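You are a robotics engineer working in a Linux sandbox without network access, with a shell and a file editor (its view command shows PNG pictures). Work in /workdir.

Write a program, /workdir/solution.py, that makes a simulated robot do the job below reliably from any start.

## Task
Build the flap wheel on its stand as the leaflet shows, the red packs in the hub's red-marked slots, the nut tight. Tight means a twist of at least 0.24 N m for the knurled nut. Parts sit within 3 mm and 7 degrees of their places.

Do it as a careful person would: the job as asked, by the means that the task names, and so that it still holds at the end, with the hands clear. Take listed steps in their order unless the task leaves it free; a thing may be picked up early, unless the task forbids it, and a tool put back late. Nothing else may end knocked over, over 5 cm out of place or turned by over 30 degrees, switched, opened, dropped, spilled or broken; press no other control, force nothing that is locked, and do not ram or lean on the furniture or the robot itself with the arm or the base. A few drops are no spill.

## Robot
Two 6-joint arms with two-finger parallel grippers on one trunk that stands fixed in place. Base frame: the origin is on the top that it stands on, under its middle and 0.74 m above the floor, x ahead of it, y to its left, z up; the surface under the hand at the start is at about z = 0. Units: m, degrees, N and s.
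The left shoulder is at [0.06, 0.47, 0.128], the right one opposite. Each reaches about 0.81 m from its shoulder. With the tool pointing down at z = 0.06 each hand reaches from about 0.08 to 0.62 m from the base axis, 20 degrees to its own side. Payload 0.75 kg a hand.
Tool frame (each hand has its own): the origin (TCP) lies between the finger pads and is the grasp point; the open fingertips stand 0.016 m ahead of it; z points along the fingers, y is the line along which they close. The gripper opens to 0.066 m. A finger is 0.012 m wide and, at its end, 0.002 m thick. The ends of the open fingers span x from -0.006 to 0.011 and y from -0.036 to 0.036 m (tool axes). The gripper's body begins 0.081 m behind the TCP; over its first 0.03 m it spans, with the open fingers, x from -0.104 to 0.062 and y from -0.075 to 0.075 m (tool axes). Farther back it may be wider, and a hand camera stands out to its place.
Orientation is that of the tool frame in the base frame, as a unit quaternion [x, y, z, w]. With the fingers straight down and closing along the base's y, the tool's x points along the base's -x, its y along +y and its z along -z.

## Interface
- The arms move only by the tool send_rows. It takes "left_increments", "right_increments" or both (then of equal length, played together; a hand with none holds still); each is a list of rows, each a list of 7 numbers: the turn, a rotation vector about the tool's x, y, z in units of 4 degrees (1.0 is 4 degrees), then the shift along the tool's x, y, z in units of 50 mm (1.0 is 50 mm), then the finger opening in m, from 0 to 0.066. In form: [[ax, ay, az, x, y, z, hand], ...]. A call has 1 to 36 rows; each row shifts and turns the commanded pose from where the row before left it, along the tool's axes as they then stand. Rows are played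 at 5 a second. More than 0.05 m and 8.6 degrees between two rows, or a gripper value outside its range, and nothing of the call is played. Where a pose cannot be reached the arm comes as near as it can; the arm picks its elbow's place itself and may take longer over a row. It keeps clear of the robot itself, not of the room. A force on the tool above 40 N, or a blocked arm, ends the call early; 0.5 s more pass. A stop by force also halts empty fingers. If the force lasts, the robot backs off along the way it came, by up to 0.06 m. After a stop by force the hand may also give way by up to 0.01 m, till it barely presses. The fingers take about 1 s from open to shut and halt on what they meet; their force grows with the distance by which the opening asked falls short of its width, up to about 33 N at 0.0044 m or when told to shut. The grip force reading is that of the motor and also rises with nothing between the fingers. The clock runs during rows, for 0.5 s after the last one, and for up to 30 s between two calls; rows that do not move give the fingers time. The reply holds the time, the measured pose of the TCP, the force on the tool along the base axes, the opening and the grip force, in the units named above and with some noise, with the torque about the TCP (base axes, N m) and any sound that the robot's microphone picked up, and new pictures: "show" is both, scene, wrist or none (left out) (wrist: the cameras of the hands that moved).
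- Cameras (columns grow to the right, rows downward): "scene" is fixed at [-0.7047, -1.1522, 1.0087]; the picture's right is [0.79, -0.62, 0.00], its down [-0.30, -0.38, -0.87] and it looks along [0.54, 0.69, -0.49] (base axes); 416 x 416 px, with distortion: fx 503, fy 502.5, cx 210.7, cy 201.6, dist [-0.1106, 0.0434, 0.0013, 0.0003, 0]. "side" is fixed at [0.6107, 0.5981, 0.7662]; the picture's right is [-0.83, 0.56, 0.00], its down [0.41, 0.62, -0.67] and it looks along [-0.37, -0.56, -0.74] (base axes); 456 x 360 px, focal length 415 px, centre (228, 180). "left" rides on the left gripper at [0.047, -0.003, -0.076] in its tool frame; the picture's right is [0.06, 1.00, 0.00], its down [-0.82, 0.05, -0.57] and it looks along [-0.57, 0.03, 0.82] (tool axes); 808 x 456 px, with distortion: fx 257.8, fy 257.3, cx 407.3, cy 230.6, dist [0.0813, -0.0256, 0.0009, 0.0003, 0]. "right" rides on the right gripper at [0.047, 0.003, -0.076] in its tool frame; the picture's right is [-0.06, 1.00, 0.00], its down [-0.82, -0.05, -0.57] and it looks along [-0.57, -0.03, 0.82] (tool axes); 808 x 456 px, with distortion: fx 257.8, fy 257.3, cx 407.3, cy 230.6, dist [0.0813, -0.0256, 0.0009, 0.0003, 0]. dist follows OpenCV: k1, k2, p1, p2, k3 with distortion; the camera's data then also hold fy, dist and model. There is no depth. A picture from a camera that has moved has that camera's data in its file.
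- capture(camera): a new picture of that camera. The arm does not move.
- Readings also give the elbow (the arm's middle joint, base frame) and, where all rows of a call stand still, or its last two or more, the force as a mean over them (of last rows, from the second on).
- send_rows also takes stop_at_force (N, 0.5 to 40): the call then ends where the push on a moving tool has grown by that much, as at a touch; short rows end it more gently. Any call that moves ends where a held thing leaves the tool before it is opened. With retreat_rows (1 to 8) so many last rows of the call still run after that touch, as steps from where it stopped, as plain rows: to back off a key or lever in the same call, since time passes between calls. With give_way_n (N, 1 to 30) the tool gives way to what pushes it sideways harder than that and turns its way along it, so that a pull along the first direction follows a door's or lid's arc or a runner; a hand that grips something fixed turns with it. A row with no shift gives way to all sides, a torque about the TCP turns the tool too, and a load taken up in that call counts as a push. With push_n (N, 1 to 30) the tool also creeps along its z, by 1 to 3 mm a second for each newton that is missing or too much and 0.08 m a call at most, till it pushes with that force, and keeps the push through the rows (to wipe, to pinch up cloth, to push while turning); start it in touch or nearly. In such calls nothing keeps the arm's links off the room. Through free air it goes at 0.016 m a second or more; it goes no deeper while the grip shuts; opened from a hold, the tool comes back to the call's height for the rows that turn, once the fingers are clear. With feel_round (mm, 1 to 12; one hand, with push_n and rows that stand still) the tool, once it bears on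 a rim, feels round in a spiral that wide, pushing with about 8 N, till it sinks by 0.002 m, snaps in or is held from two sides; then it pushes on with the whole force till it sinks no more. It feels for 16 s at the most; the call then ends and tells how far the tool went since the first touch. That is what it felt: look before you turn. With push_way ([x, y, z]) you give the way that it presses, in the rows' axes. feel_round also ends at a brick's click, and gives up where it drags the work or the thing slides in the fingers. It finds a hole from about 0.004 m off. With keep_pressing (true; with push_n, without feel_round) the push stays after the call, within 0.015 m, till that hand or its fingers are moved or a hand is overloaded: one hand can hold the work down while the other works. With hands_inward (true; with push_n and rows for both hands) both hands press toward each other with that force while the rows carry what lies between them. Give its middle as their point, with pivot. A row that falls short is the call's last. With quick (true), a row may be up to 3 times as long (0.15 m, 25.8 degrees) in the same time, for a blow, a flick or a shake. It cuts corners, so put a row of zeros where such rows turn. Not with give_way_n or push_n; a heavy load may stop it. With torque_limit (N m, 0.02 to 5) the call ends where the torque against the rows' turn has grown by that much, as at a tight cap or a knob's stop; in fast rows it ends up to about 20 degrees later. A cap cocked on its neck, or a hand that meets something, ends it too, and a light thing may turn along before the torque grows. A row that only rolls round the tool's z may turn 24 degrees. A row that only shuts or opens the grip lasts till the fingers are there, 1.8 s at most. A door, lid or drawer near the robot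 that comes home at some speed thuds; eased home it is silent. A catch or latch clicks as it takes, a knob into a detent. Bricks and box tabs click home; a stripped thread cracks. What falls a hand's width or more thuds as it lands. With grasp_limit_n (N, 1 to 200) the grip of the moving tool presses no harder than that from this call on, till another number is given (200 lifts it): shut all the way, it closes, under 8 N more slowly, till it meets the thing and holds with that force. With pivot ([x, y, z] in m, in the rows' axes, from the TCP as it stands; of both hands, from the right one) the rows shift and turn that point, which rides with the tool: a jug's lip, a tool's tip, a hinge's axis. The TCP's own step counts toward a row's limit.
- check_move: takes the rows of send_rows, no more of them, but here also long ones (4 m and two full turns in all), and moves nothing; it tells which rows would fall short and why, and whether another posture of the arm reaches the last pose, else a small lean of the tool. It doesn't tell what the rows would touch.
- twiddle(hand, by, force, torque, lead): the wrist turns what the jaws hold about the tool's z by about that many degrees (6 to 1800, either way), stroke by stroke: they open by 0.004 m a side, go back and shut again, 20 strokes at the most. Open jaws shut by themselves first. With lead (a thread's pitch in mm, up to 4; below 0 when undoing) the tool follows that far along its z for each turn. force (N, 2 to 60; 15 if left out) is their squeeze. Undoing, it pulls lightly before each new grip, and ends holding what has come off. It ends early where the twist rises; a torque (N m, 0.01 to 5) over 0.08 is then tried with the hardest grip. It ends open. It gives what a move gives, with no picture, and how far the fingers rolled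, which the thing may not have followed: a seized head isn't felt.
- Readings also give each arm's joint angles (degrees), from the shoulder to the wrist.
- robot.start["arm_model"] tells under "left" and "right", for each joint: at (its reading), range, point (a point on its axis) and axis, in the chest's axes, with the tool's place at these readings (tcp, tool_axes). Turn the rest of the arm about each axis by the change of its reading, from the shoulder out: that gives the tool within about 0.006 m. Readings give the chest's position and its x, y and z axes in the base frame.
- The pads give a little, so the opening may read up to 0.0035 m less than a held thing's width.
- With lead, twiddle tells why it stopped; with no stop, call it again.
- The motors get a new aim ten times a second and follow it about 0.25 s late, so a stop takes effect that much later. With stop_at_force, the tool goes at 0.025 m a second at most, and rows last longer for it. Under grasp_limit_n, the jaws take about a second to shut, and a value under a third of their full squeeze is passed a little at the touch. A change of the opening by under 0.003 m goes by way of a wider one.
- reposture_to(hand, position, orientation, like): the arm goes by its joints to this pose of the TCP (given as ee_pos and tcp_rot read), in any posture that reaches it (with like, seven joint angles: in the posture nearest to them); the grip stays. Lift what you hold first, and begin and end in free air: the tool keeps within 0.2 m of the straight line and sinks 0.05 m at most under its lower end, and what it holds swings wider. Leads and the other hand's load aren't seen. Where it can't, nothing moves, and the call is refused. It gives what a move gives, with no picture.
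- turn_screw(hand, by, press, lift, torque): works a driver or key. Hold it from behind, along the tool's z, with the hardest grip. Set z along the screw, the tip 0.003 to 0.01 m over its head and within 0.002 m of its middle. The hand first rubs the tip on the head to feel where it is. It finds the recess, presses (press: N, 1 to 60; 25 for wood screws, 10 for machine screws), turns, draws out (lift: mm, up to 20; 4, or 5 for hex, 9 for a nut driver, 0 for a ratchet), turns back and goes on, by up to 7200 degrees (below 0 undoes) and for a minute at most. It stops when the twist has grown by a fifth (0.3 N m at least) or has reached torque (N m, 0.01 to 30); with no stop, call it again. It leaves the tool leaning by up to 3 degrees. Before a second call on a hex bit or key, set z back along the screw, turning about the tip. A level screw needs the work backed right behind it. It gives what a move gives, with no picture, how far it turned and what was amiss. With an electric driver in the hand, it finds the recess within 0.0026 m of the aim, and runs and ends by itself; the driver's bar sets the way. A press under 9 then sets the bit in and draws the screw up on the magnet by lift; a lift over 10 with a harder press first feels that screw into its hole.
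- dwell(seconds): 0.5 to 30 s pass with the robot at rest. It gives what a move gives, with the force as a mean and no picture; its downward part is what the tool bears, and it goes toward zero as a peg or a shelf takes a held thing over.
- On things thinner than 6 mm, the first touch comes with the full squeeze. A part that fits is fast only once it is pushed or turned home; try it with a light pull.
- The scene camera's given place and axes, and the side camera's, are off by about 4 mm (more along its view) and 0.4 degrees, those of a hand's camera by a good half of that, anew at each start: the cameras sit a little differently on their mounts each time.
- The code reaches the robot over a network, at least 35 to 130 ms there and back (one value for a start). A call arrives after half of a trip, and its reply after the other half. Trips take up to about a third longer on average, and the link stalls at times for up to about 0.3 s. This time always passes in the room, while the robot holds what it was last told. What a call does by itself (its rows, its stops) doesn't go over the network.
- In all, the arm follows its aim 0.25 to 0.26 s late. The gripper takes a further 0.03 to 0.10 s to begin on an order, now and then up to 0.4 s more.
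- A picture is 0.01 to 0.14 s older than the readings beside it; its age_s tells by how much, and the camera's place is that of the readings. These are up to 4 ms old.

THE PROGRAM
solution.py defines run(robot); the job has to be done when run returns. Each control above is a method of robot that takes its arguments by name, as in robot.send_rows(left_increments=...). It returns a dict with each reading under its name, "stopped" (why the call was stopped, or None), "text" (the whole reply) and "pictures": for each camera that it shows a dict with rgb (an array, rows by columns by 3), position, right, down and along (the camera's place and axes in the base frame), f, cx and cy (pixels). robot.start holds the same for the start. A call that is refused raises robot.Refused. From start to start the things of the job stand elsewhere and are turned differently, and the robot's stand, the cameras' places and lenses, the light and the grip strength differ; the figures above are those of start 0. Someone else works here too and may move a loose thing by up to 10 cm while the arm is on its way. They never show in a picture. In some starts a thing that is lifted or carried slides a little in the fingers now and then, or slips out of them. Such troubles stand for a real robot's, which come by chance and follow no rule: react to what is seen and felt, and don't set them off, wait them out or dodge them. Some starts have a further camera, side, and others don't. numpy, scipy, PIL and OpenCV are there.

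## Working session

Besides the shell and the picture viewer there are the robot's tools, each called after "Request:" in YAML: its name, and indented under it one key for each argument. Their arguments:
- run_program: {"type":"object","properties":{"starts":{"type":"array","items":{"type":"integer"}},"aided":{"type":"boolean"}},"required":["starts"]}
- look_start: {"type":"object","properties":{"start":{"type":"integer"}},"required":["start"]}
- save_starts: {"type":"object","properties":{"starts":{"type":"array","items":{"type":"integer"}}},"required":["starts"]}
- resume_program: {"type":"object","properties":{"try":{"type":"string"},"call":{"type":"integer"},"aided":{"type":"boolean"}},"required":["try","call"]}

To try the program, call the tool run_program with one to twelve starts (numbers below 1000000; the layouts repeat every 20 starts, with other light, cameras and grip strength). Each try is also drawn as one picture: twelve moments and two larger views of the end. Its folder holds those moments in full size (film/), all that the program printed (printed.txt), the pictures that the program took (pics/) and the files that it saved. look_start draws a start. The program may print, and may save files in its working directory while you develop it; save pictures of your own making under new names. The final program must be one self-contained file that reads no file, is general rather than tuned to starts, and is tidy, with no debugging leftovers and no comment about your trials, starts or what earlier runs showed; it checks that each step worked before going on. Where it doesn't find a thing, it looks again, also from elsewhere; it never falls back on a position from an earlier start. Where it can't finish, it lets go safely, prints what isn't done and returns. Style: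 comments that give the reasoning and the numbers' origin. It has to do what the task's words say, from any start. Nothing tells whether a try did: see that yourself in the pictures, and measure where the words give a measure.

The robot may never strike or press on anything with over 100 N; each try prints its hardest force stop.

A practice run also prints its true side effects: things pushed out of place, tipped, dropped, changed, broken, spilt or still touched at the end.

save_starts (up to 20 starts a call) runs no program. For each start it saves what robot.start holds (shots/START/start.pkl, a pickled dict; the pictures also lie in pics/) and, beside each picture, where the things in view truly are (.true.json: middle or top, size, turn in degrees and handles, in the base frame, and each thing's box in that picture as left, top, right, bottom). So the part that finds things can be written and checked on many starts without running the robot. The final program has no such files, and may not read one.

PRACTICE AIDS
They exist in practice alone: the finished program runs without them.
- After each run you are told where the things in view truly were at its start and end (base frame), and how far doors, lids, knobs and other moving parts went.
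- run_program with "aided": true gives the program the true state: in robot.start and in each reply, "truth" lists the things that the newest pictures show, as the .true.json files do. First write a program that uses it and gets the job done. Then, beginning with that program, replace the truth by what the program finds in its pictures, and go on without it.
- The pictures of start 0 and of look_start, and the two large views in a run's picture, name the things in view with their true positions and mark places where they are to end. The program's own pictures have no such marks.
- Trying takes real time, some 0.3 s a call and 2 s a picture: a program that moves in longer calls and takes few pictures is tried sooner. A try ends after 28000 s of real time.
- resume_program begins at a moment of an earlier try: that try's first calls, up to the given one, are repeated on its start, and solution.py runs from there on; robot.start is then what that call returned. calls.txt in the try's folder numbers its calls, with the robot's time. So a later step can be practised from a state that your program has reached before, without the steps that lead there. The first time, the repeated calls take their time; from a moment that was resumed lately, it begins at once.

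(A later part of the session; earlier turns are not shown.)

```bash
cd /workdir && cat src/d_fit.py src/e_arm.py
```

```text
# ---------------------------------------------------------------- fitting shapes to pictures

def scan(edges, T, shifts, blur=1.5):
    """How well the picture bears out the edges, for each of many shifts in the camera's frame."""
    if len(edges) < 8:
        return np.zeros(len(shifts))
    view = edges.view
    some = np.unique(np.linspace(0, len(edges) - 1, 120).astype(int))
    normal, cue = edges.layout(T)[1][some].astype(np.float32), edges.cue[some]
    uv = view.project((apply(T, edges.P[some])[None] + np.asarray(shifts)[:, None]).astype(np.float32))
    px = np.clip(np.rint(uv), 0, view.size - 1).astype(int)
    low, high = np.maximum(px.min((0, 1)) - 8, 0), px.max((0, 1)) + 9
    soft = cv2.GaussianBlur(view.soft[low[1]:high[1], low[0]:high[0]], (0, 0), blur)
    scale = (blur / 8 / (25 + soft.mean(2)))[..., None]
    du, dv = ((cv2.Sobel(soft, -1, *d) * scale)[px[..., 1] - low[1], px[..., 0] - low[0]] for d in ((1, 0), (0, 1)))
    across, lengthwise = du * normal[:, :1] + dv * normal[:, 1:], du * normal[:, 1:] - dv * normal[:, :1]
    size = np.where(cue == ANY, np.linalg.norm(across, axis=2), (across * CUES[cue]).sum(2))
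    size = np.maximum(size - np.linalg.norm(lengthwise, axis=2), 0)
    return np.where(view.free(uv), size / (size + 0.08), 0.15).mean(1)


def seek(views, shape, T, turns, shifts, blur=1.5, keep=1):
    """The likeliest poses near T: turned about its own axes, shifted along the base's."""
    found = []
    for vec in turns:
        there, score = T @ pose(turn(vec)), 0
        for view in views:
            seen = view.back @ there
            score = score + scan(Edges(view, shape, seen), seen, shifts @ view.back[:3, :3].T, blur)
        found.append((score.max(), shift(*shifts[score.argmax()]) @ there))
    return [there for _, there in sorted(found, key=lambda pair: -pair[0])[:keep]]


def lattice(*axes):
    """All points of a grid; each axis is given as (half width, step), or as None if it stays at 0."""
    counts = [(int(axis[0] / axis[1] + 1e-6), axis[1]) if axis else (0, 0.0) for axis in axes]
    lines = [np.arange(-n, n + 1) * step for n, step in counts]
    return np.stack(np.meshgrid(*lines, indexing="ij"), -1).reshape(-1, len(lines))


class Fit:
    """Least squares of edge points and a prior over some unknowns x.

    scene(x) lists (view, shape, pose in the camera's frame); shapes of one view hide each other.
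    """

    def __init__(self, scene, sigma, reaches=(5, 3, 2, 1.5), x=None, hidden=None):
        sigma = np.asarray(sigma, float)
        x = np.zeros(len(sigma)) if x is None else np.array(x, float)
        self.cov = np.diag(sigma ** 2)
        for reach in reaches:
            items = scene(x)
            blockers = items + (hidden(x) if hidden else [])
            self.edges = [Edges(view, shape, T, [(s, To) for v, s, To in blockers if v is view and To is not T])
                          .match(T, reach) for view, shape, T in items]
            weight = np.concatenate([e.weight for e in self.edges])
            if not len(weight):
                break
            miss = self.misses(scene(x))
            J = np.array([(self.misses(scene(x + d)) - miss) * 100 for d in np.diag(sigma / 100)]).T
            step = np.zeros(len(x))
            for scale in np.array([0.8, 0.5, 0.35, 0.25, 0.25]) * reach:
                # Neighbouring points err together, so each counts as if it were 0.8 px off.
                w = weight / (1 + ((miss + J @ step) / scale) ** 2) ** 2 / 0.8 ** 2
                normal = J.T @ (J * w[:, None]) + np.eye(len(x))
                step = -np.linalg.solve(normal, J.T @ (w * miss) + x / sigma)
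            x = x + step * sigma
            self.cov = np.linalg.inv(normal) * np.outer(sigma, sigma)
        self.x, self.items = x, scene(x)
        self.poses = [T for _, _, T in self.items]
        self.support = [e.support(T) for e, T in zip(self.edges, self.poses)]
        self.quality = [s.sum() / (len(s) + 4) for s in self.support]
        self.overall = sum(s.sum() for s in self.support) / (sum(map(len, self.support)) + 4)

    def misses(self, items):
        return np.concatenate([e.misses(T) for e, (_, _, T) in zip(self.edges, items)])


def fit_pose(views, shape, T, sigma, others=(), reaches=(4, 3, 2, 1.5)):
    """Fits one shape to some views. The result's T is its pose in the base frame."""
    free = np.flatnonzero(sigma)

    def place(x):
        return T @ nudge(np.bincount(free, x, 6))

    blockers = [(view, thing.shape, view.back @ thing.T) for view in views for thing in others]
    fit = Fit(lambda x: [(view, shape, view.back @ place(x)) for view in views], np.array(sigma)[free], reaches,
              hidden=lambda x: blockers)
    fit.T = place(fit.x)
    return fit


# ---------------------------------------------------------------- the arms

DOWN = pose(np.diag([-1.0, 1.0, -1.0]))
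OPEN = 0.066
# Half width of each joint's friction band: a joint only moves once its aim is this far ahead of it.
# The shoulder's grows with the arm's weight on it, and is given for each metre of reach.
SLACK = np.array([0.17, 1.72, 0.43, 0.18, 0.21, 0.18]) * DEG
SCATTER = np.repeat([0.15 * DEG, 0.5 * MM], 3)  # each move is aimed about this far off, anew every time
ROW_SHIFT, ROW_TURN = 0.05, 4 * DEG  # units of send_rows


def hand_down(position, yaw=0.0, pitch=0.0):
    """A tool pose. At yaw 0 the camera is on the robot's side; pitch swings it over the fingertips."""
    return shift(*position) @ spin(yaw) @ pose(turn((0, pitch, 0))) @ DOWN


def angle_about(axis, a, b):
    return np.arctan2((np.cross(a, b) * axis).sum(-1), (a * b).sum(-1))


class Chain:
    """An arm's kinematics: waist, two parallel pitch joints and a wrist whose three axes meet."""

    def __init__(self, start, hand):
        model = start["arm_model"][hand]
        self.used = np.linalg.norm(model["axis"], axis=1) > 0.5
        self.q0 = np.array(model["at"])[self.used] * DEG
        self.limits = np.array(model["range"])[self.used] * DEG
        self.axes = unit(np.array(model["axis"])[self.used])
        self.points = np.array(model["point"])[self.used] + start["chest position"]
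        self.T0 = pose(Rotation.from_matrix(np.transpose(model["tool_axes"])).as_matrix(),
                       np.add(model["tcp"], start["chest position"]))
        self.shoulder, elbow, wrist = self.points[[1, 2, 4]]
        self.upper, self.fore = np.linalg.norm(elbow - self.shoulder), np.linalg.norm(wrist - elbow)
        self.wrist = apply(inv(self.T0), wrist)
        self.angles0, axes, _ = self.geometry(self.T0)
        self.signs = np.sign((np.array(axes) * self.axes).sum(1))

    def geometry(self, T):
        """The elbow-up posture for tool poses T: six angles, their axes, and the reach left over."""
        arm = T[..., :3, :3] @ self.wrist + T[..., :3, 3] - self.shoulder
        length = np.linalg.norm(arm, axis=-1)
        out = unit(arm * (1, 1, 0))
        across = np.cross(UP, out)
        a, b = self.upper, self.fore
        dip = np.arctan2(-arm[..., 2], (arm * out).sum(-1)) \
            - np.arccos(np.clip((a * a + length ** 2 - b * b) / (2 * a * length), -1, 1))
        bend = np.arccos(np.clip((length ** 2 - a * a - b * b) / (2 * a * b), -1, 1))
        fore = out * np.cos(dip + bend)[..., None] - UP * np.sin(dip + bend)[..., None]
        tool = T[..., :3, 2]
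        hinge = unit(np.cross(fore, tool))
        angles = [np.arctan2(out[..., 1], out[..., 0]), dip, bend, angle_about(fore, across, hinge),
                  angle_about(hinge, fore, tool), angle_about(tool, hinge, T[..., :3, 1])]
        return np.stack(angles, -1), [UP, across, across, fore, hinge, tool], a + b - length

    def joints(self, T):
        return wrap(self.q0 + self.signs * (self.geometry(T)[0] - self.angles0))

    def forward(self, q, jacobian=False):
        T, lines = np.eye(4), []
        for axis, point, angle in zip(self.axes, self.points, q - self.q0):
            lines.append((T[:3, :3] @ axis, apply(T, point)))
            R = turn(axis * angle)
            T = T @ pose(R, point - R @ point)
        T = T @ self.T0
        if not jacobian:
            return T
        axes, points = np.array(lines).transpose(1, 0, 2)
        return T, np.c_[axes, np.cross(axes, T[:3, 3] - points)].T


def error(T, goal):
    """Turn and shift from T to the goal, in the base's axes."""
    return np.r_[turn_vec(goal[:3, :3] @ T[:3, :3].T), goal[:3, 3] - T[:3, 3]]


class Arm:
    """One arm, worked in true poses: the readings, mended by the joints' offsets and the foot's place."""

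    def __init__(self, robot, hand):
        self.robot, self.hand = robot, hand
        self.chain = Chain(robot.start, hand)
        self.side = 1 if hand == "left" else -1
        self.errors, self.offsets, self.base = np.zeros(15), np.zeros(6), np.eye(4)  # what the calibration finds
        self.held = None  # the part in the jaws, with its pose in the tool's frame
        self.barred = []  # poses that the robot would not take
        self.grip = OPEN
        self.read(robot.start)
        self.aim = self.q  # the posture that the motors were last told to take
        picture = robot.start["pictures"][hand]
        axes = Rotation.from_matrix(np.c_[picture["right"], picture["down"], picture["along"]]).as_matrix()
        self.mount = self.first_mount = inv(self.T) @ pose(axes, picture["position"])

    def read(self, reply):
        """Joint angles come in steps of 0.1 degree; the tool's place, in steps of 0.1 mm, refines them."""
        self.reply = reply
        self.width = reply[self.hand + "_gripper_width"]
        q = np.array(reply[self.hand + "_joint angles"])[self.chain.used] * DEG
        T, J = self.chain.forward(q, True)
        told = pose(Rotation.from_quat(reply[self.hand + "_tcp_rot"]).as_matrix(), reply[self.hand + "_ee_pos"])
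        w = 1 / np.array([0.035 * DEG] * 3 + [0.04 * MM] * 3)
        A = np.vstack([J * w[:, None], np.eye(6) / (0.035 * DEG)])
        self.q = q + np.linalg.lstsq(A, np.r_[error(T, told) * w, np.zeros(6)], rcond=None)[0]

    def tool(self, q):
        return self.base @ self.chain.forward(q + self.offsets)

    @property
    def T(self):
        return self.tool(self.q)

    @property
    def wrist_turn(self):
        """The last joint's angle, counted about the tool's z."""
        return self.chain.signs[5] * self.q[5]

    def joints(self, T):
        return wrap(self.chain.joints(inv(self.base) @ T) - self.offsets)

    def spare(self, T):
        """By how much the arm falls short of being stretched."""
        return self.chain.geometry(inv(self.base) @ T)[2]

    def reaches(self, T):
        """Whether poses can be taken with some reach and some of each joint's range to spare."""
        q, (low, high) = self.joints(T), self.chain.limits.T
        inside = ((q > low + 8 * DEG) & (q < high - 8 * DEG)).all(-1)
        return inside & (self.spare(T) > 12 * MM) & (q[..., 4] > 20 * DEG)

    def refuses(self, T):
        return any(apart(T, B) < 30 * MM and np.linalg.norm(gap(T, B)[:3]) < 14 * DEG for B in self.barred)

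    def slack(self, q):
        reach = np.hypot(*(apply(self.chain.forward(q), self.chain.wrist) - self.chain.shoulder)[:2])
        return SLACK * (1, reach, 1, 1, 1, 1)

    def rows(self, aims):
        poses = [self.chain.forward(q) for q in [self.aim] + list(aims)]
        steps = [gap(a, b) / ([ROW_TURN] * 3 + [ROW_SHIFT] * 3) for a, b in zip(poses, poses[1:])]
        return [np.round(np.r_[step, self.grip], 7).tolist() for step in steps]

    def send(self, aims, expect=None, look=False, **options):
        """Plays joint aims, one a row. True if all were played."""
        reply = self.robot.send_rows(**{self.hand + "_increments": self.rows(aims)}, **options,
                                     **({"show": "wrist"} if look else {}))
        self.read(reply)
        if reply["stopped"] or "out of reach" in reply["text"]:
            self.aim = self.q
            return False
        # The aim cannot be read back, and a load shifts it. Where a move in free air misses the posture
        # expected, half of the miss is put down to that and half to chance.
        self.aim = aims[-1] if expect is None else aims[-1] + (self.q - expect) / 2
        return True

    def jaws(self, opening, **options):
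        """Moves the fingers alone."""
        self.grip = float(np.clip(opening, 0, OPEN))
        return self.send([self.aim], **options)

    def roll(self, angle, step, **options):
        """Turns the last joint alone, about the tool's z, by at most `step` a row. True if it went all the way."""
        count = int(np.ceil(abs(angle) / step))
        rows = [[0, 0, angle / count / ROW_TURN, 0, 0, 0, self.grip]] * count
        self.read(self.robot.send_rows(**{self.hand + "_increments": rows}, **options))
        self.aim = self.q if self.reply["stopped"] else self.aim + np.eye(6)[5] * self.chain.signs[5] * angle
        return not self.reply["stopped"]

    def solve(self, T):
        """The closed form's posture, with its last 0.3 mm mended by a step of Newton's."""
        q = self.joints(T)
        there, J = self.chain.forward(q + self.offsets, True)
        return q + np.linalg.lstsq(J, error(self.base @ there, T), rcond=1e-3)[0]

    def straight(self, goal, start=None):
        """Postures along the straight way to a pose."""
        start = self.T if start is None else start
        way = error(start, goal)
        n = int(max(np.linalg.norm(way[3:]) / (10 * MM), np.linalg.norm(way[:3]) / (5 * DEG))) + 1
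        return [self.solve(pose(turn(way[:3] * t) @ start[:3, :3], start[:3, 3] + way[3:] * t))
                for t in np.arange(1, n + 1) / n]

    def follow(self, path, pace=30 * MM, touch=False, **options):
        """Takes the joints along a path, at most `pace` a row, with a soft start and end.

        With `touch`, the path may end against something, and the arm then keeps pressing on it.
        """
        path = np.array([self.q] + list(path))
        poses = [self.chain.forward(q) for q in path]
        steps = np.array([gap(a, b) for a, b in zip(poses, poses[1:])])
        rows = np.maximum(np.linalg.norm(steps[:, 3:], axis=1) / pace, np.linalg.norm(steps[:, :3], axis=1) / (7 * DEG))
        along = np.r_[0, np.cumsum(rows + 1e-9)]
        n = int(np.ceil(along[-1])) + 2
        speed = np.minimum(np.minimum(np.arange(1, n + 1), np.arange(n, 0, -1)), 3)
        stops = np.array([np.interp(np.r_[0, np.cumsum(speed)] / speed.sum() * along[-1], along, column)
                          for column in path.T]).T
        # A joint with next to no way to go is aimed at the middle of its band, where chance leaves it alone.
        ways = np.sign(np.diff(stops, axis=0)) * (np.ptp(path, axis=0) > 0.02 * DEG)
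        aims = [q + way * self.slack(q) for q, way in zip(stops, np.vstack([ways[:1], ways]))]
        while len(aims) > 35:
            if not self.send(aims[:30], **{k: v for k, v in options.items() if k != "look"}):
                return False
            aims = aims[30:]
        return self.send(aims + aims[-1:], None if touch else path[-1], **options)

    def swing(self, q, start=None):
        """Postures along the way on which all joints turn evenly."""
        start = self.q if start is None else start
        return list(np.linspace(start, q, int(np.abs(q - start).max() / (3 * DEG)) + 2)[1:])

    def edge_toward(self, goal, within, at=(0, 0, 0), **options):
        """One short move to a pose, by just those joints that gain more than their scatter spoils.

        What counts is the angle, and the place of the tool's point `at`, in units of (angle, sideways, height).
        """
        T, J = self.chain.forward(self.q + self.offsets, True)
        scatter = np.linalg.inv(J) * SCATTER
        size = np.linalg.norm(scatter, axis=1)
        leak = size * np.exp(-0.95 * self.slack(self.q) / size)  # what gets past the band of a joint at rest
        J[3:] += np.cross(J[:3].T, T[:3, :3] @ at).T
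        J /= np.repeat(within, (3, 2, 1))[:, None]
        miss, ways = J @ (self.solve(goal) - self.q), []
        for code in range(1, 64):
            moved, step = (code >> np.arange(6)) & 1 > 0, np.zeros(6)
            step[moved] = np.linalg.lstsq(J[:, moved], miss, rcond=None)[0]
            spoilt = ((J[:, moved] @ scatter[moved]) ** 2).sum() + ((J * leak)[:, ~moved] ** 2).sum()
            ways.append((((J @ step - miss) ** 2).sum() + spoilt, step))
        return self.follow([self.q + min(ways, key=lambda way: way[0])[1]], 4 * MM, **options)

    def settle(self, goal, within, at=(0, 0, 0), tries=10):
        """Homes in on a pose; each try is a throw of the dice, so later ones may be a little farther off."""
        for n in range(tries + 1):
            miss = error(self.T @ shift(*at), goal @ shift(*at)) / np.repeat(within, (3, 2, 1))
            if max(np.abs(miss).max(), np.hypot(*miss[3:5])) < 1 + n / 10:
                return True
            if n == tries or not self.edge_toward(goal, within, at):
                return False
```

```bash
cd /workdir && cat src/f_parts.py src/g_room.py src/h_see.py
```

```text
# ---------------------------------------------------------------- the parts
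# Sizes are those of the parts' visible edges, measured in close pictures from several sides.
# Each frame has its origin in the middle of the underside.

STUD_TOP, SQUARE_TOP = 105 * MM, 72 * MM
PLATE_TOP = 10 * MM
HUB_HEIGHT, PACK_HEIGHT = 36 * MM, 35 * MM
PACK_RADIUS = 43.65 * MM  # a pack's middle from the spindle, with its root centred in the T-slot
SEAT = dict(flange=30 * MM, hub=38 * MM, red=38 * MM, green=38 * MM, cover=74 * MM, spacer=82 * MM, nut=90 * MM)
HEIGHT = dict(flange=8 * MM, hub=HUB_HEIGHT, red=PACK_HEIGHT, green=PACK_HEIGHT, cover=8 * MM, spacer=8 * MM,
              nut=17 * MM)
WIDTH = dict(flange=58 * MM, hub=55 * MM, red=12 * MM, green=12 * MM, cover=58 * MM, spacer=26 * MM, nut=34 * MM)
PACKS = ("red", "green")
ROOT = np.array([-25.1, 0, 0]) * MM  # the middle of the lower end of a pack's root
STEPS = ["flange", "hub"] + ["red"] * 4 + ["green"] * 4 + ["cover", "spacer", "nut"]  # the leaflet's order


def stand_shape():
    s = Shape(3 * MM)
    s.prism(box(-49.8, 49.8, -74.75, 74.75) * MM, 0, 9.4 * MM, DARK)
    s.outline(box(-44.9, -32.6, -45.4, 45.4) * MM, 9.4 * MM, LIGHT)  # the label
    for x, y in box(-37.0, 37.0, -62.15, 62.15):
        s.prism(ring(4.97, 6, (x, y)) * MM, 9.4 * MM, 13.2 * MM, LIGHT, rims=(False, True), sides=False)
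    s.prism(ring(19.65) * MM, 9.4 * MM, 29 * MM, smooth=True)
    s.prism(box(-6.5, 6.5, -6.5, 6.5) * MM, 29 * MM, 69.6 * MM)
    s.spacing = 2 * MM
    s.prism(ring(3.87, 24) * MM, 69.6 * MM, 102.5 * MM, smooth=True, rims=(False, False))
    s.prism(ring(3.0, 12) * MM, 102.5 * MM, 104.6 * MM, sides=False, rims=(False, True))
    return s.done()


def hub_shape():
    s = Shape(1.6 * MM)
    s.prism(ring(27.65, 64) * MM, 0, HUB_HEIGHT, smooth=True, skip=range(7, 64, 8))
    s.outline(box(-6.95, 6.95, -6.95, 6.95) * MM, HUB_HEIGHT)
    slot = np.array([(27.5, 2.2), (22.47, 2.2), (22.47, 4.55), (14.57, 4.55)]) * MM
    for k in range(8):
        s.outline(turned(np.vstack([slot, slot[::-1] * (1, -1)]), k * np.pi / 4), HUB_HEIGHT, closed=False)
    for k in range(4):
        s.outline(turned(box(8.55, 13.75, -3.95, 3.95) * MM, k * np.pi / 2), HUB_HEIGHT, RED)
    return s.done()


def pack_shape(colour):
    """Along x: the root, its neck, the clamp, and the flaps."""
    s = Shape(1.5 * MM)
    s.prism(box(-28.15, -22.1, -3.7, 3.7) * MM, 0, PACK_HEIGHT, DARK, fine=(1, 3))
    s.prism(box(-22.1, -13.9, -1.45, 1.45) * MM, 0, PACK_HEIGHT, DARK, skip=(1, 3), sides=False)
    s.prism(box(-13.9, -7.6, -4.85, 4.85) * MM, 0, PACK_HEIGHT, DARK, fine=(1, 3))
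    s.spacing = 0.5 * MM
    s.outline(np.array([(-7.6, 4.4), (-7.6, -4.4)]) * MM, PACK_HEIGHT, colour, closed=False)
    s.spacing = 2.5 * MM
    s.prism(np.array([(-7.6, -4.6), (27.9, -7.45), (27.9, 7.45), (-7.6, 4.6)]) * MM, 0, PACK_HEIGHT, colour,
            skip=(3,), fine=(1,))
    return s.done()


def disc_shape(radius, hole, height, cue=ANY, steel=False, chamfer=0.0):
    """Sizes in mm. A steel disc's side mirrors the table, so that only its top shows.

    On a dull one, the hole shows by where its chamfers end and the light comes through.
    """
    s = Shape(1.5 * MM)
    s.bore = hole * MM
    s.prism(ring(radius * MM), 0, height * MM, cue, smooth=True, rims=(not steel, True), sides=not steel)
    corners = ring(hole * MM, 24)
    for z, cap in ((height - chamfer, UP), (chamfer, -UP))[:2 if chamfer else 1]:
        for a, b in zip(corners, np.roll(corners, -1, 0)):
            wall = -np.r_[unit(a + b), 0]
            s.edge(np.r_[a, z * MM], np.r_[b, z * MM], cap, wall, -cap - wall)
    return s.done()


def finger_shape(opening):
    """The straight edges of both fingers, in the tool's frame: tip, inner back edge, outer front edge."""
    s = Shape(1.7 * MM)
    for side in (-1, 1):
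        for a, b, inward in (((6.5, 0, 16), (0.3, 0, 16), (0, 1, -1)),
                             ((-2.4, 0.26, 13.3), (-17.5, 4.41, -28.2), (1, 1, 0)),
                             ((8.7, 3.5, 13.6), (15.8, 18.0, -21.2), (-1, -1, 0))):
            a, b = ((np.array(p) * MM + (0, opening / 2, 0)) * (1, side, 1) for p in (a, b))
            s.edge(a, b, -UP, -UP, np.array(inward) * (1, side, 1), DARK)
    return s.done()


# Corners of the convex pieces that make up a finger's outline, in mm from the middle of its pad.
FINGER_PIECES = [[(8.3, 0, 16), (8.3, 2.6, 16), (-1.5, 0, 16), (-30, 7.8, -62), (20, 26, -42), (20, 5, -42)],
                 [(x, y, z) for x, z in ((15.5, -24), (21, -31), (27, -44), (29, -54), (0, -70), (-25, -70))
                  for y in (4.5, 27 if z > -60 else 40)]]

SHAPES = dict(stand=stand_shape(), hub=hub_shape(), red=pack_shape(RED), green=pack_shape(GREEN),
              flange=disc_shape(28.75, 10.95, 8, steel=True), cover=disc_shape(28.8, 5.7, 8, BLUE),
              spacer=disc_shape(12.8, 4.8, 8, chamfer=0.8), nut=disc_shape(16.0, 4.4, 17, steel=True))


def finger_mask(view, mount, opening):
    mask = np.zeros(view.blocked.shape, np.uint8)
    for side in (-1, 1):
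        for piece in FINGER_PIECES:
            P = apply(inv(mount), (np.array(piece) * MM + (0, opening / 2, 0)) * (1, side, 1))
            cv2.fillConvexPoly(mask, cv2.convexHull(np.rint(view.project(P)).astype(np.int32)), 1)
    return cv2.dilate(mask, np.ones((7, 7), np.uint8)) > 0


def find_mount(view, told, opening):
    """The camera's true place on the hand, from the fingers in its picture. The told one is some mm off."""
    shape, T = finger_shape(opening), inv(told)
    shifts = lattice((9 * MM, 1.5 * MM), (9 * MM, 1.5 * MM), (18 * MM, 2 * MM))
    best = shifts[scan(Edges(view, shape, T), T, shifts, 2.5).argmax()]
    fit = Fit(lambda x: [(view, shape, inv(nudge(x)) @ T)], [0.2 * DEG] * 3 + [2 * MM, 2 * MM, 4 * MM],
              (8, 5, 3, 2, 1.5), np.r_[0, 0, 0, -best])
    return inv(fit.poses[0]), fit.quality[0]


# ---------------------------------------------------------------- the room

def leaflet_shape():
    """An A3 sheet that leans back; the origin is under the middle of its lower edge."""
    s = Shape(10 * MM)
    half, run, rise = 211 * MM, 143 * MM, 266 * MM
    face = unit([-rise, 0, run])
    corners = np.array([(0, half, 0), (0, -half, 0), (run, -half, rise), (run, half, rise)])
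    for a, b in zip(corners, np.roll(corners, -1, 0)):
        s.edge(a, b, face, face, corners.mean(0) - (a + b) / 2, LIGHT)
    s.solid(box(0, run + 50 * MM, -half, half), 0, rise)
    A, b = s.solids.pop()
    s.solids.append((np.vstack([A, face]), np.r_[b, 0]))
    return s.done()


def block_shape(*prisms):
    s = Shape(20 * MM)
    for outline, top in prisms:
        s.prism(outline, 0, top)
    return s.done()


SHAPES.update(leaflet=leaflet_shape(), wheel=block_shape((ring(0.073, 16), 0.074), (ring(0.029, 16), STUD_TOP)),
              mast=block_shape((ring(0.047, 16), 0.07), (ring(0.036, 16), 0.14), (box(-0.2, 0.02, -0.02, 0.02), 0.6)),
              foot=block_shape((ring(0.105, 8), 0.025), (ring(0.07, 8), 0.16)))
# What is kept clear round a thing, for the doubt about its place; 1.5 mm for anything else.
MARGIN = dict(leaflet=8 * MM, bin=10 * MM, mast=4 * MM, foot=4 * MM)


def skin(low, high, step):
    """Points all over a tapering block; its ends are given as (x0, x1, y0, y1, z) in mm."""
    low, high = np.array(low, float), np.array(high, float)
    size = np.maximum(low, high)[[1, 3]] - np.minimum(low, high)[[0, 2]]
    lines = [np.linspace(0, 1, int(length / step) + 2) for length in (*size, abs(high[4] - low[4]))]
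    u = np.stack(np.meshgrid(*lines), -1).reshape(-1, 3)
    u = u[((u == 0) | (u == 1)).any(1)]
    x0, x1, y0, y1, z = (low + u[:, 2:] * (high - low)).T
    return np.c_[x0 + u[:, 0] * (x1 - x0), y0 + u[:, 1] * (y1 - y0), z] * MM


# The hand in the tool's frame. Fingers: y counts outward from the pad. Body: rail, camera, bracket, wrist.
FINGER = np.vstack([skin((-2, 9, 0, 3, 16), (-17, 17, 0, 19, -24), 4),
                    skin((-17, 18, 0, 20, -25), (-33, 33, 0, 32, -72), 9)])
BODY = np.vstack([skin((-35, 35, -77, 77, -75), (-35, 35, -77, 77, -115), 12),
                  skin((0, 64, -15, 15, -66), (0, 64, -15, 15, -100), 8),
                  skin((-106, 0, -26, 26, -81), (-106, 0, -26, 26, -160), 13),
                  skin((-42, 42, -42, 42, -115), (-42, 42, -42, 42, -240), 20)])
BODY_MARGIN = 4 * MM  # on top of a thing's: a degree's lean moves the hand's body by 2 to 4 mm
TIP = 16 * MM  # the fingertips ahead of the TCP


def fingers(opening):
    one = FINGER + (0, opening / 2, 0)
    return np.vstack([one, one * (1, -1, 1)])


class Thing:
    def __init__(self, kind, T, shape=None):
        self.kind, self.T, self.shape = kind, T, shape or SHAPES[kind]


def clearance(P, things, enough=30 * MM):
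    """The room between some points of the base frame and the nearest of the things."""
    for thing in things:
        there = apply(inv(thing.T), P)
        margin = MARGIN.get(thing.kind, 1.5 * MM)
        near = (np.hypot(*there[:, :2].T) < thing.shape.radius + margin + enough) \
            & (there[:, 2] < thing.shape.height + margin + enough)
        if near.any():
            enough = min(enough, thing.shape.distance(there[near]) - margin)
    return enough


def hand_clearance(T, opening, things):
    body = apply(T, BODY)
    return min(clearance(apply(T, fingers(opening)), things), clearance(body, things) - BODY_MARGIN,
               body[:, 2].min() - 2 * BODY_MARGIN)


# ---------------------------------------------------------------- finding things

CELL = 3 * MM
# The bench top within the arms' reach, as a map whose first index runs along x.
MAP = lattice((0.39, CELL), (0.66, CELL)).reshape(261, 441, 2) + (0.33, 0)
PAINT = dict(red=RED, green=GREEN, cover=BLUE)  # all else is grey, from black to white


def table_tint(views):
    """The bench's tint to one camera, and whether the bench is so bright to it that it may show as white."""
    bench = lattice((0.18, 0.01), (0.3, 0.01), None) + (0.27, 0, 0)
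    colours = np.vstack([view.colours(uv[seen]) for view in views for uv, seen in [view.pixels(bench)] if seen.any()])
    green = np.median(colours[:, 1])
    return np.median(tint(colours[(colours.max(1) < CLIPPED) & (colours[:, 1] > 0.7 * green)]), 0), green > 225


def paint_map(views, paint, z):
    """For each cell, the share of the views in which a point at height z has this colour."""
    P = np.dstack([MAP, np.full(MAP.shape[:2], z)]).astype(np.float32)
    hits, seen = np.sum([view.shows(P, paint) for view in views], 0)
    return (hits / (seen + 0.2)).astype(np.float32)


def rim_map(views, radius, z):
    """For each cell, how well the edges at height z run round it in a circle; this needs no colours."""
    P = np.dstack([MAP, np.full(MAP.shape[:2], z)]).astype(np.float32)
    edges, count = 0, 0.5
    for view in views:
        uv, seen = view.pixels(P)
        flat = view.colours(uv)
        slope = (cv2.Sobel(flat, -1, 0, 1) + 1j * cv2.Sobel(flat, -1, 1, 0)) / (8 * (25 + flat.mean(2)))[..., None]
        doubled = (slope ** 2).sum(2)  # with its angle doubled, a step up counts like a step down
        seen = cv2.erode(seen.astype(np.uint8), np.ones((3, 3))) * (0.3 / np.linalg.norm(P - view.eye, axis=2)) ** 3
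        edges, count = edges + seen * doubled / (np.abs(doubled) + 0.06 ** 2), count + seen
    half = int(radius / CELL) + 2
    cells = lattice((half, 1), (half, 1)).reshape(2 * half + 1, -1, 2) @ (1, 1j)
    band = np.exp(-(np.abs(cells) - radius / CELL) ** 2 / 0.7 ** 2)
    circle = band / band.sum() * np.exp(2j * np.angle(cells))
    return sum(cv2.filter2D(part(edges / count), -1, part(circle), borderType=0) for part in (np.real, np.imag))


def spots(share, outline, rim, yaws, count, bonus=0.0):
    """The places and headings at which an outline is best filled, and a rim round it is not."""
    half = int((np.linalg.norm(outline, axis=1).max() + rim) / CELL) + 1
    cells = lattice((half, 1), (half, 1)).reshape(2 * half + 1, -1, 2) * CELL
    out = unit(np.roll(outline, -1, 0) - outline) @ [[0, -1], [1, 0]]
    scores = []
    for yaw in yaws:
        beyond = (turned(cells, -yaw) @ out.T - (out * outline).sum(1)).max(2)
        inner, outer = beyond < 0, (beyond > 0) & (beyond < rim)
        scores.append(cv2.filter2D(share, -1, inner / inner.sum() - outer / outer.sum(), borderType=0))
    best, which = np.max(scores, 0) + bonus, np.argmax(scores, 0)
    found = []
    for _ in range(count):
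        i, j = np.unravel_index(best.argmax(), best.shape)
        found.append((best[i, j], shift(*MAP[i, j], 0) @ spin(yaws[which[i, j]])))
        best[np.linalg.norm(MAP - MAP[i, j], axis=2) < 25 * MM] = -1
    return found


def covered(things, margin):
    """The cells of the map on which these things stand."""
    mask = np.zeros(MAP.shape[:2], np.uint8)
    for thing in things:
        cells = (apply(thing.T, thing.shape.P)[:, :2] - MAP[0, 0]) / CELL
        cv2.fillConvexPoly(mask, cv2.convexHull(np.rint(cells[:, ::-1]).astype(np.int32)), 1)
    return cv2.distanceTransform(1 - mask, cv2.DIST_L2, 3) * CELL <= margin


def in_sight(views, shape, T, others=(), most=4):
    """The views that show a thing best: nearly whole, and from near."""
    worth = []
    for view in views:
        seen = view.back @ T
        points = len(Edges(view, shape, seen, [(thing.shape, view.back @ thing.T) for thing in others]))
        share = view.pixels(apply(T, shape.P))[1].mean()
        worth.append(points * share ** 2 / np.linalg.norm(seen[:3, 3]) if share > 0.4 and points > 12 else 0)
    return [views[i] for i in np.argsort(worth)[::-1][:most] if worth[i] > 0.25 * max(worth)]


def lock_on_stand(view, T, wide):
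    """The stand's fit to one view; wide, while the arm's pose is still some degrees in doubt."""
    shape = SHAPES["stand"]
    if wide:
        starts = []
        for flip in (0, np.pi):
            near, = seek([view], shape, T @ spin(flip), lattice(None, None, (12 * DEG, 6 * DEG)),
                         lattice((44 * MM, 4 * MM), (44 * MM, 4 * MM), (10 * MM, 10 * MM)), 3)
            starts += seek([view], shape, near, lattice((4 * DEG, 4 * DEG), (4 * DEG, 4 * DEG), (3 * DEG, 3 * DEG)),
                           lattice((9 * MM, 3 * MM), (9 * MM, 3 * MM), (12 * MM, 6 * MM)), 2, keep=2)
    else:
        starts = seek([view], shape, T, lattice(None, None, None), lattice((12 * MM, 2 * MM), (12 * MM, 2 * MM), None), 2)
    fits = [fit_pose([view], shape, start, [3 * DEG] * 3 + [10 * MM] * 3, (), (6, 4, 3, 2, 1.5)) for start in starts]
    return max(fits, key=lambda fit: fit.overall)


class Sighting:
    """A thing's pose as one camera saw it, with weights for the six numbers of a miss."""

    def __init__(self, view, thing, fit):
        self.view, self.thing, self.seen = view, thing, fit.poses[0]
        self.used = slice(6 - len(fit.cov), 6)
        # No fit is trusted beyond the lens data and the camera's mount: 0.15 degrees, 0.5 mm.
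        floor = np.diag(np.repeat([0.15 * DEG, 0.5 * MM], 3)[self.used] ** 2)
        self.weights = np.linalg.inv(np.linalg.cholesky(fit.cov + floor))


# How far an arm may be off. The hand is told to lie some mm out of place but some degrees askew, so the
# wrist's joints get most. After the six joints: the foot's tilt and shift, and the camera's turn on the hand.
SPREAD = np.r_[np.array([0.8, 0.5, 0.5, 2.5, 2.5, 2.5, 0.4, 0.4, 0.0]) * DEG, [3 * MM] * 3, [0.2 * DEG] * 3]


def calibrate(arms, views, sightings):
    """Finds the arms' errors, and the things' places on the table, that bear out all sightings."""
    things = list(dict.fromkeys(s.thing for s in sightings))
    starts = [level(thing.T) for thing in things]
    views = list(dict.fromkeys(s.view for s in sightings)), views

    def take(x, some):
        for arm, errors in zip(arms, x[:30].reshape(2, 15)):
            arm.errors, scaled = errors, errors * SPREAD
            foot = shift(*arm.chain.shoulder[:2], 0)
            arm.offsets, arm.base = scaled[:6], foot @ nudge(scaled[6:12]) @ inv(foot)
            arm.mount = pose(turn(scaled[12:])) @ arm.first_mount  # about the TCP, which the fingers have fixed
        for thing, start, (dx, dy, yaw) in zip(things, starts, x[30:].reshape(-1, 3)):
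            thing.T = start @ shift(dx * 0.01, dy * 0.01, 0) @ spin(yaw * 2 * DEG)
        for view in some:
            view.update()

    def misses(x):
        take(x, views[0])
        return np.concatenate([s.weights @ gap(s.seen, s.view.back @ s.thing.T)[s.used] for s in sightings]
                              + [x[:30], x[30:] / 10])

    x = np.r_[arms[0].errors, arms[1].errors, np.zeros(3 * len(things))]
    result = least_squares(misses, x, loss="soft_l1", f_scale=2, max_nfev=8)
    take(result.x, views[1])
    return np.sqrt(np.mean(result.fun ** 2))


def find_stand(arms, views, robot_parts):
    """Finds the stand and, by its sight from all sides, the joints' offsets."""
    share = paint_map(views, GREY, PLATE_TOP) * ~covered(robot_parts, 30 * MM)
    for _, T in spots(share, box(-50, 50, -75, 75) * MM, 25 * MM, np.arange(-90, 90, 6) * DEG, 6):
        stand, sightings = Thing("stand", T), []
        for view in in_sight(views, stand.shape, T, most=len(views)):
            known = any(s.view.arm is view.arm for s in sightings)
            fit = lock_on_stand(view, stand.T, not known)
            if known and fit.overall < 0.6:
                fit = lock_on_stand(view, stand.T, True)
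            if fit.overall > 0.6 and len(fit.edges[0]) > 120:  # true fits reach 0.7 to 0.9, false ones 0.45
                stand.T = stand.T if sightings else fit.T
                sightings.append(Sighting(view, stand, fit))
                calibrate(arms, views, sightings)
        if all(sum(s.view.arm is arm for s in sightings) >= 2 for arm in arms):
            return stand, sightings
    return None, []


def find_leaflet(views, robot_parts):
    # Where the leaflet stands, no view sees the table.
    hidden = np.clip(1 - 3 * paint_map(views, TABLE, 0), 0, 1) * paint_map(views, GREY, 10 * MM)
    hidden *= ~covered(robot_parts, 30 * MM)
    shape, fits = SHAPES["leaflet"], []
    for _, T in spots(hidden, box(0, 0.1, -0.211, 0.211), 30 * MM, np.arange(-45, 46, 3) * DEG, 3):
        T, = seek(views, shape, T, lattice(None, None, (2 * DEG, 2 * DEG)),
                  lattice((20 * MM, 4 * MM), (30 * MM, 5 * MM), None), 3)
        fits.append(fit_pose(views, shape, T, [0, 0, 2 * DEG, 10 * MM, 10 * MM, 0], (), (8, 5, 3)))
    fit = max(fits, key=lambda fit: fit.overall)
    return Thing("leaflet", fit.T), fit.overall


def find_bins(views):
    """The yellow bin, as a block of its height on what is yellow both low down and higher up."""
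    yellow = np.minimum(paint_map(views, YELLOW, 10 * MM), paint_map(views, YELLOW, 70 * MM)) > 0.4
    yellow = cv2.morphologyEx(yellow.astype(np.uint8), cv2.MORPH_OPEN, np.ones((5, 5), np.uint8))
    count, labels = cv2.connectedComponents(cv2.dilate(yellow, np.ones((25, 25), np.uint8)))
    bins = []
    for k in range(1, count):
        points = MAP[(labels == k) & (yellow > 0)].astype(np.float32)
        middle, size, angle = cv2.minAreaRect(points)
        shape = block_shape((box(-1, 1, -1, 1) * size / 2, 0.13))
        bins.append(Thing("bin", shift(*middle, 0) @ spin(angle * DEG), shape))
    return bins


def paint_share(views, kind, T):
    """How much of a part's top face shows in its colour."""
    if kind in PACKS:
        P = lattice((15 * MM, 5 * MM), (3 * MM, 3 * MM), None) + (10 * MM, 0, PACK_HEIGHT - 2 * MM)
    else:
        P = np.c_[ring(SHAPES[kind].radius * 0.72, 16), np.full(16, HEIGHT[kind])]
    hits, seen = np.sum([view.shows(apply(T, P), PAINT.get(kind, GREY)) for view in views], (0, 2))
    return hits / max(seen, 1)


def lock_on_part(views, kind, T, others, doubt, turns=None):
    """The fit of a part that stands on the table within `doubt` of T."""
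    shape = SHAPES[kind]
    if turns is None:
        turns = np.arange(0, 360, 15) if kind in PACKS else np.arange(0, 90, 9) if kind == "hub" else [0]
    step = max(doubt / 6, 1.5 * MM)
    starts = seek(views, shape, T, np.outer(turns, UP * DEG), lattice((doubt, step), (doubt, step), None), 2, keep=2)
    sigma = [0, 0, 8 * DEG * (len(turns) > 1), 4 * MM, 4 * MM, 0]
    return max((fit_pose(views, shape, start, sigma, others, (4, 3, 2)) for start in starts), key=lambda f: f.overall)


def find_parts(views, wanted, others):
    """Looks for parts of the wanted kinds; the others are things that are known already."""
    taken, found = covered(others, 0), []
    for kind in dict.fromkeys(wanted):
        outline = box(-18, 18, -6, 6) * MM if kind in PACKS else ring(SHAPES[kind].radius, 16)
        share = paint_map(views, PAINT.get(kind, GREY), HEIGHT[kind] * (0.9 if kind in PACKS else 1)) * ~taken
        yaws = np.arange(0, 180, 30) * DEG if kind in PACKS else [0]
        for score, T in spots(share, outline, 9 * MM, yaws, wanted.count(kind) + 4):
            near = [thing for thing in others if apart(thing.T, T) < thing.shape.radius + 0.15]
            best = in_sight(views, SHAPES[kind], T, near, 3)
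            if score > 0.15 and best:
                fit = lock_on_part(best, kind, T, near, 18 * MM if kind in PACKS else 9 * MM)
                found.append((fit.overall * np.sqrt(score * paint_share(best, kind, fit.T)), Thing(kind, fit.T)))
    parts, wanted = [], list(wanted)
    for worth, part in sorted(found, key=lambda pair: -pair[0]):
        core = apply(part.T, (part.shape.P + UP * part.shape.height / 2) / 2)
        if part.kind in wanted and worth > 0.24 and clearance(core, parts + others) > -2 * MM:
            parts.append(part)
            wanted.remove(part.kind)
    return parts


def sight_parts(views, parts, others):
    """Each part's place in each view that shows it well, for the calibration."""
    sightings = []
    for part in parts:
        near = [thing for thing in others + parts
                if thing is not part and apart(thing.T, part.T) < thing.shape.radius + 0.1]
        for view in in_sight(views, part.shape, part.T, near, 6):
            T, = seek([view], part.shape, part.T, [UP * 0], lattice((9 * MM, 1.5 * MM), (9 * MM, 1.5 * MM), None))
            fit = fit_pose([view], part.shape, T, [0, 0, 0, 5 * MM, 5 * MM, 5 * MM], near, (3, 2, 1.5))
            if fit.overall > 0.5:
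                sightings.append(Sighting(view, part, fit))
    return sightings
```

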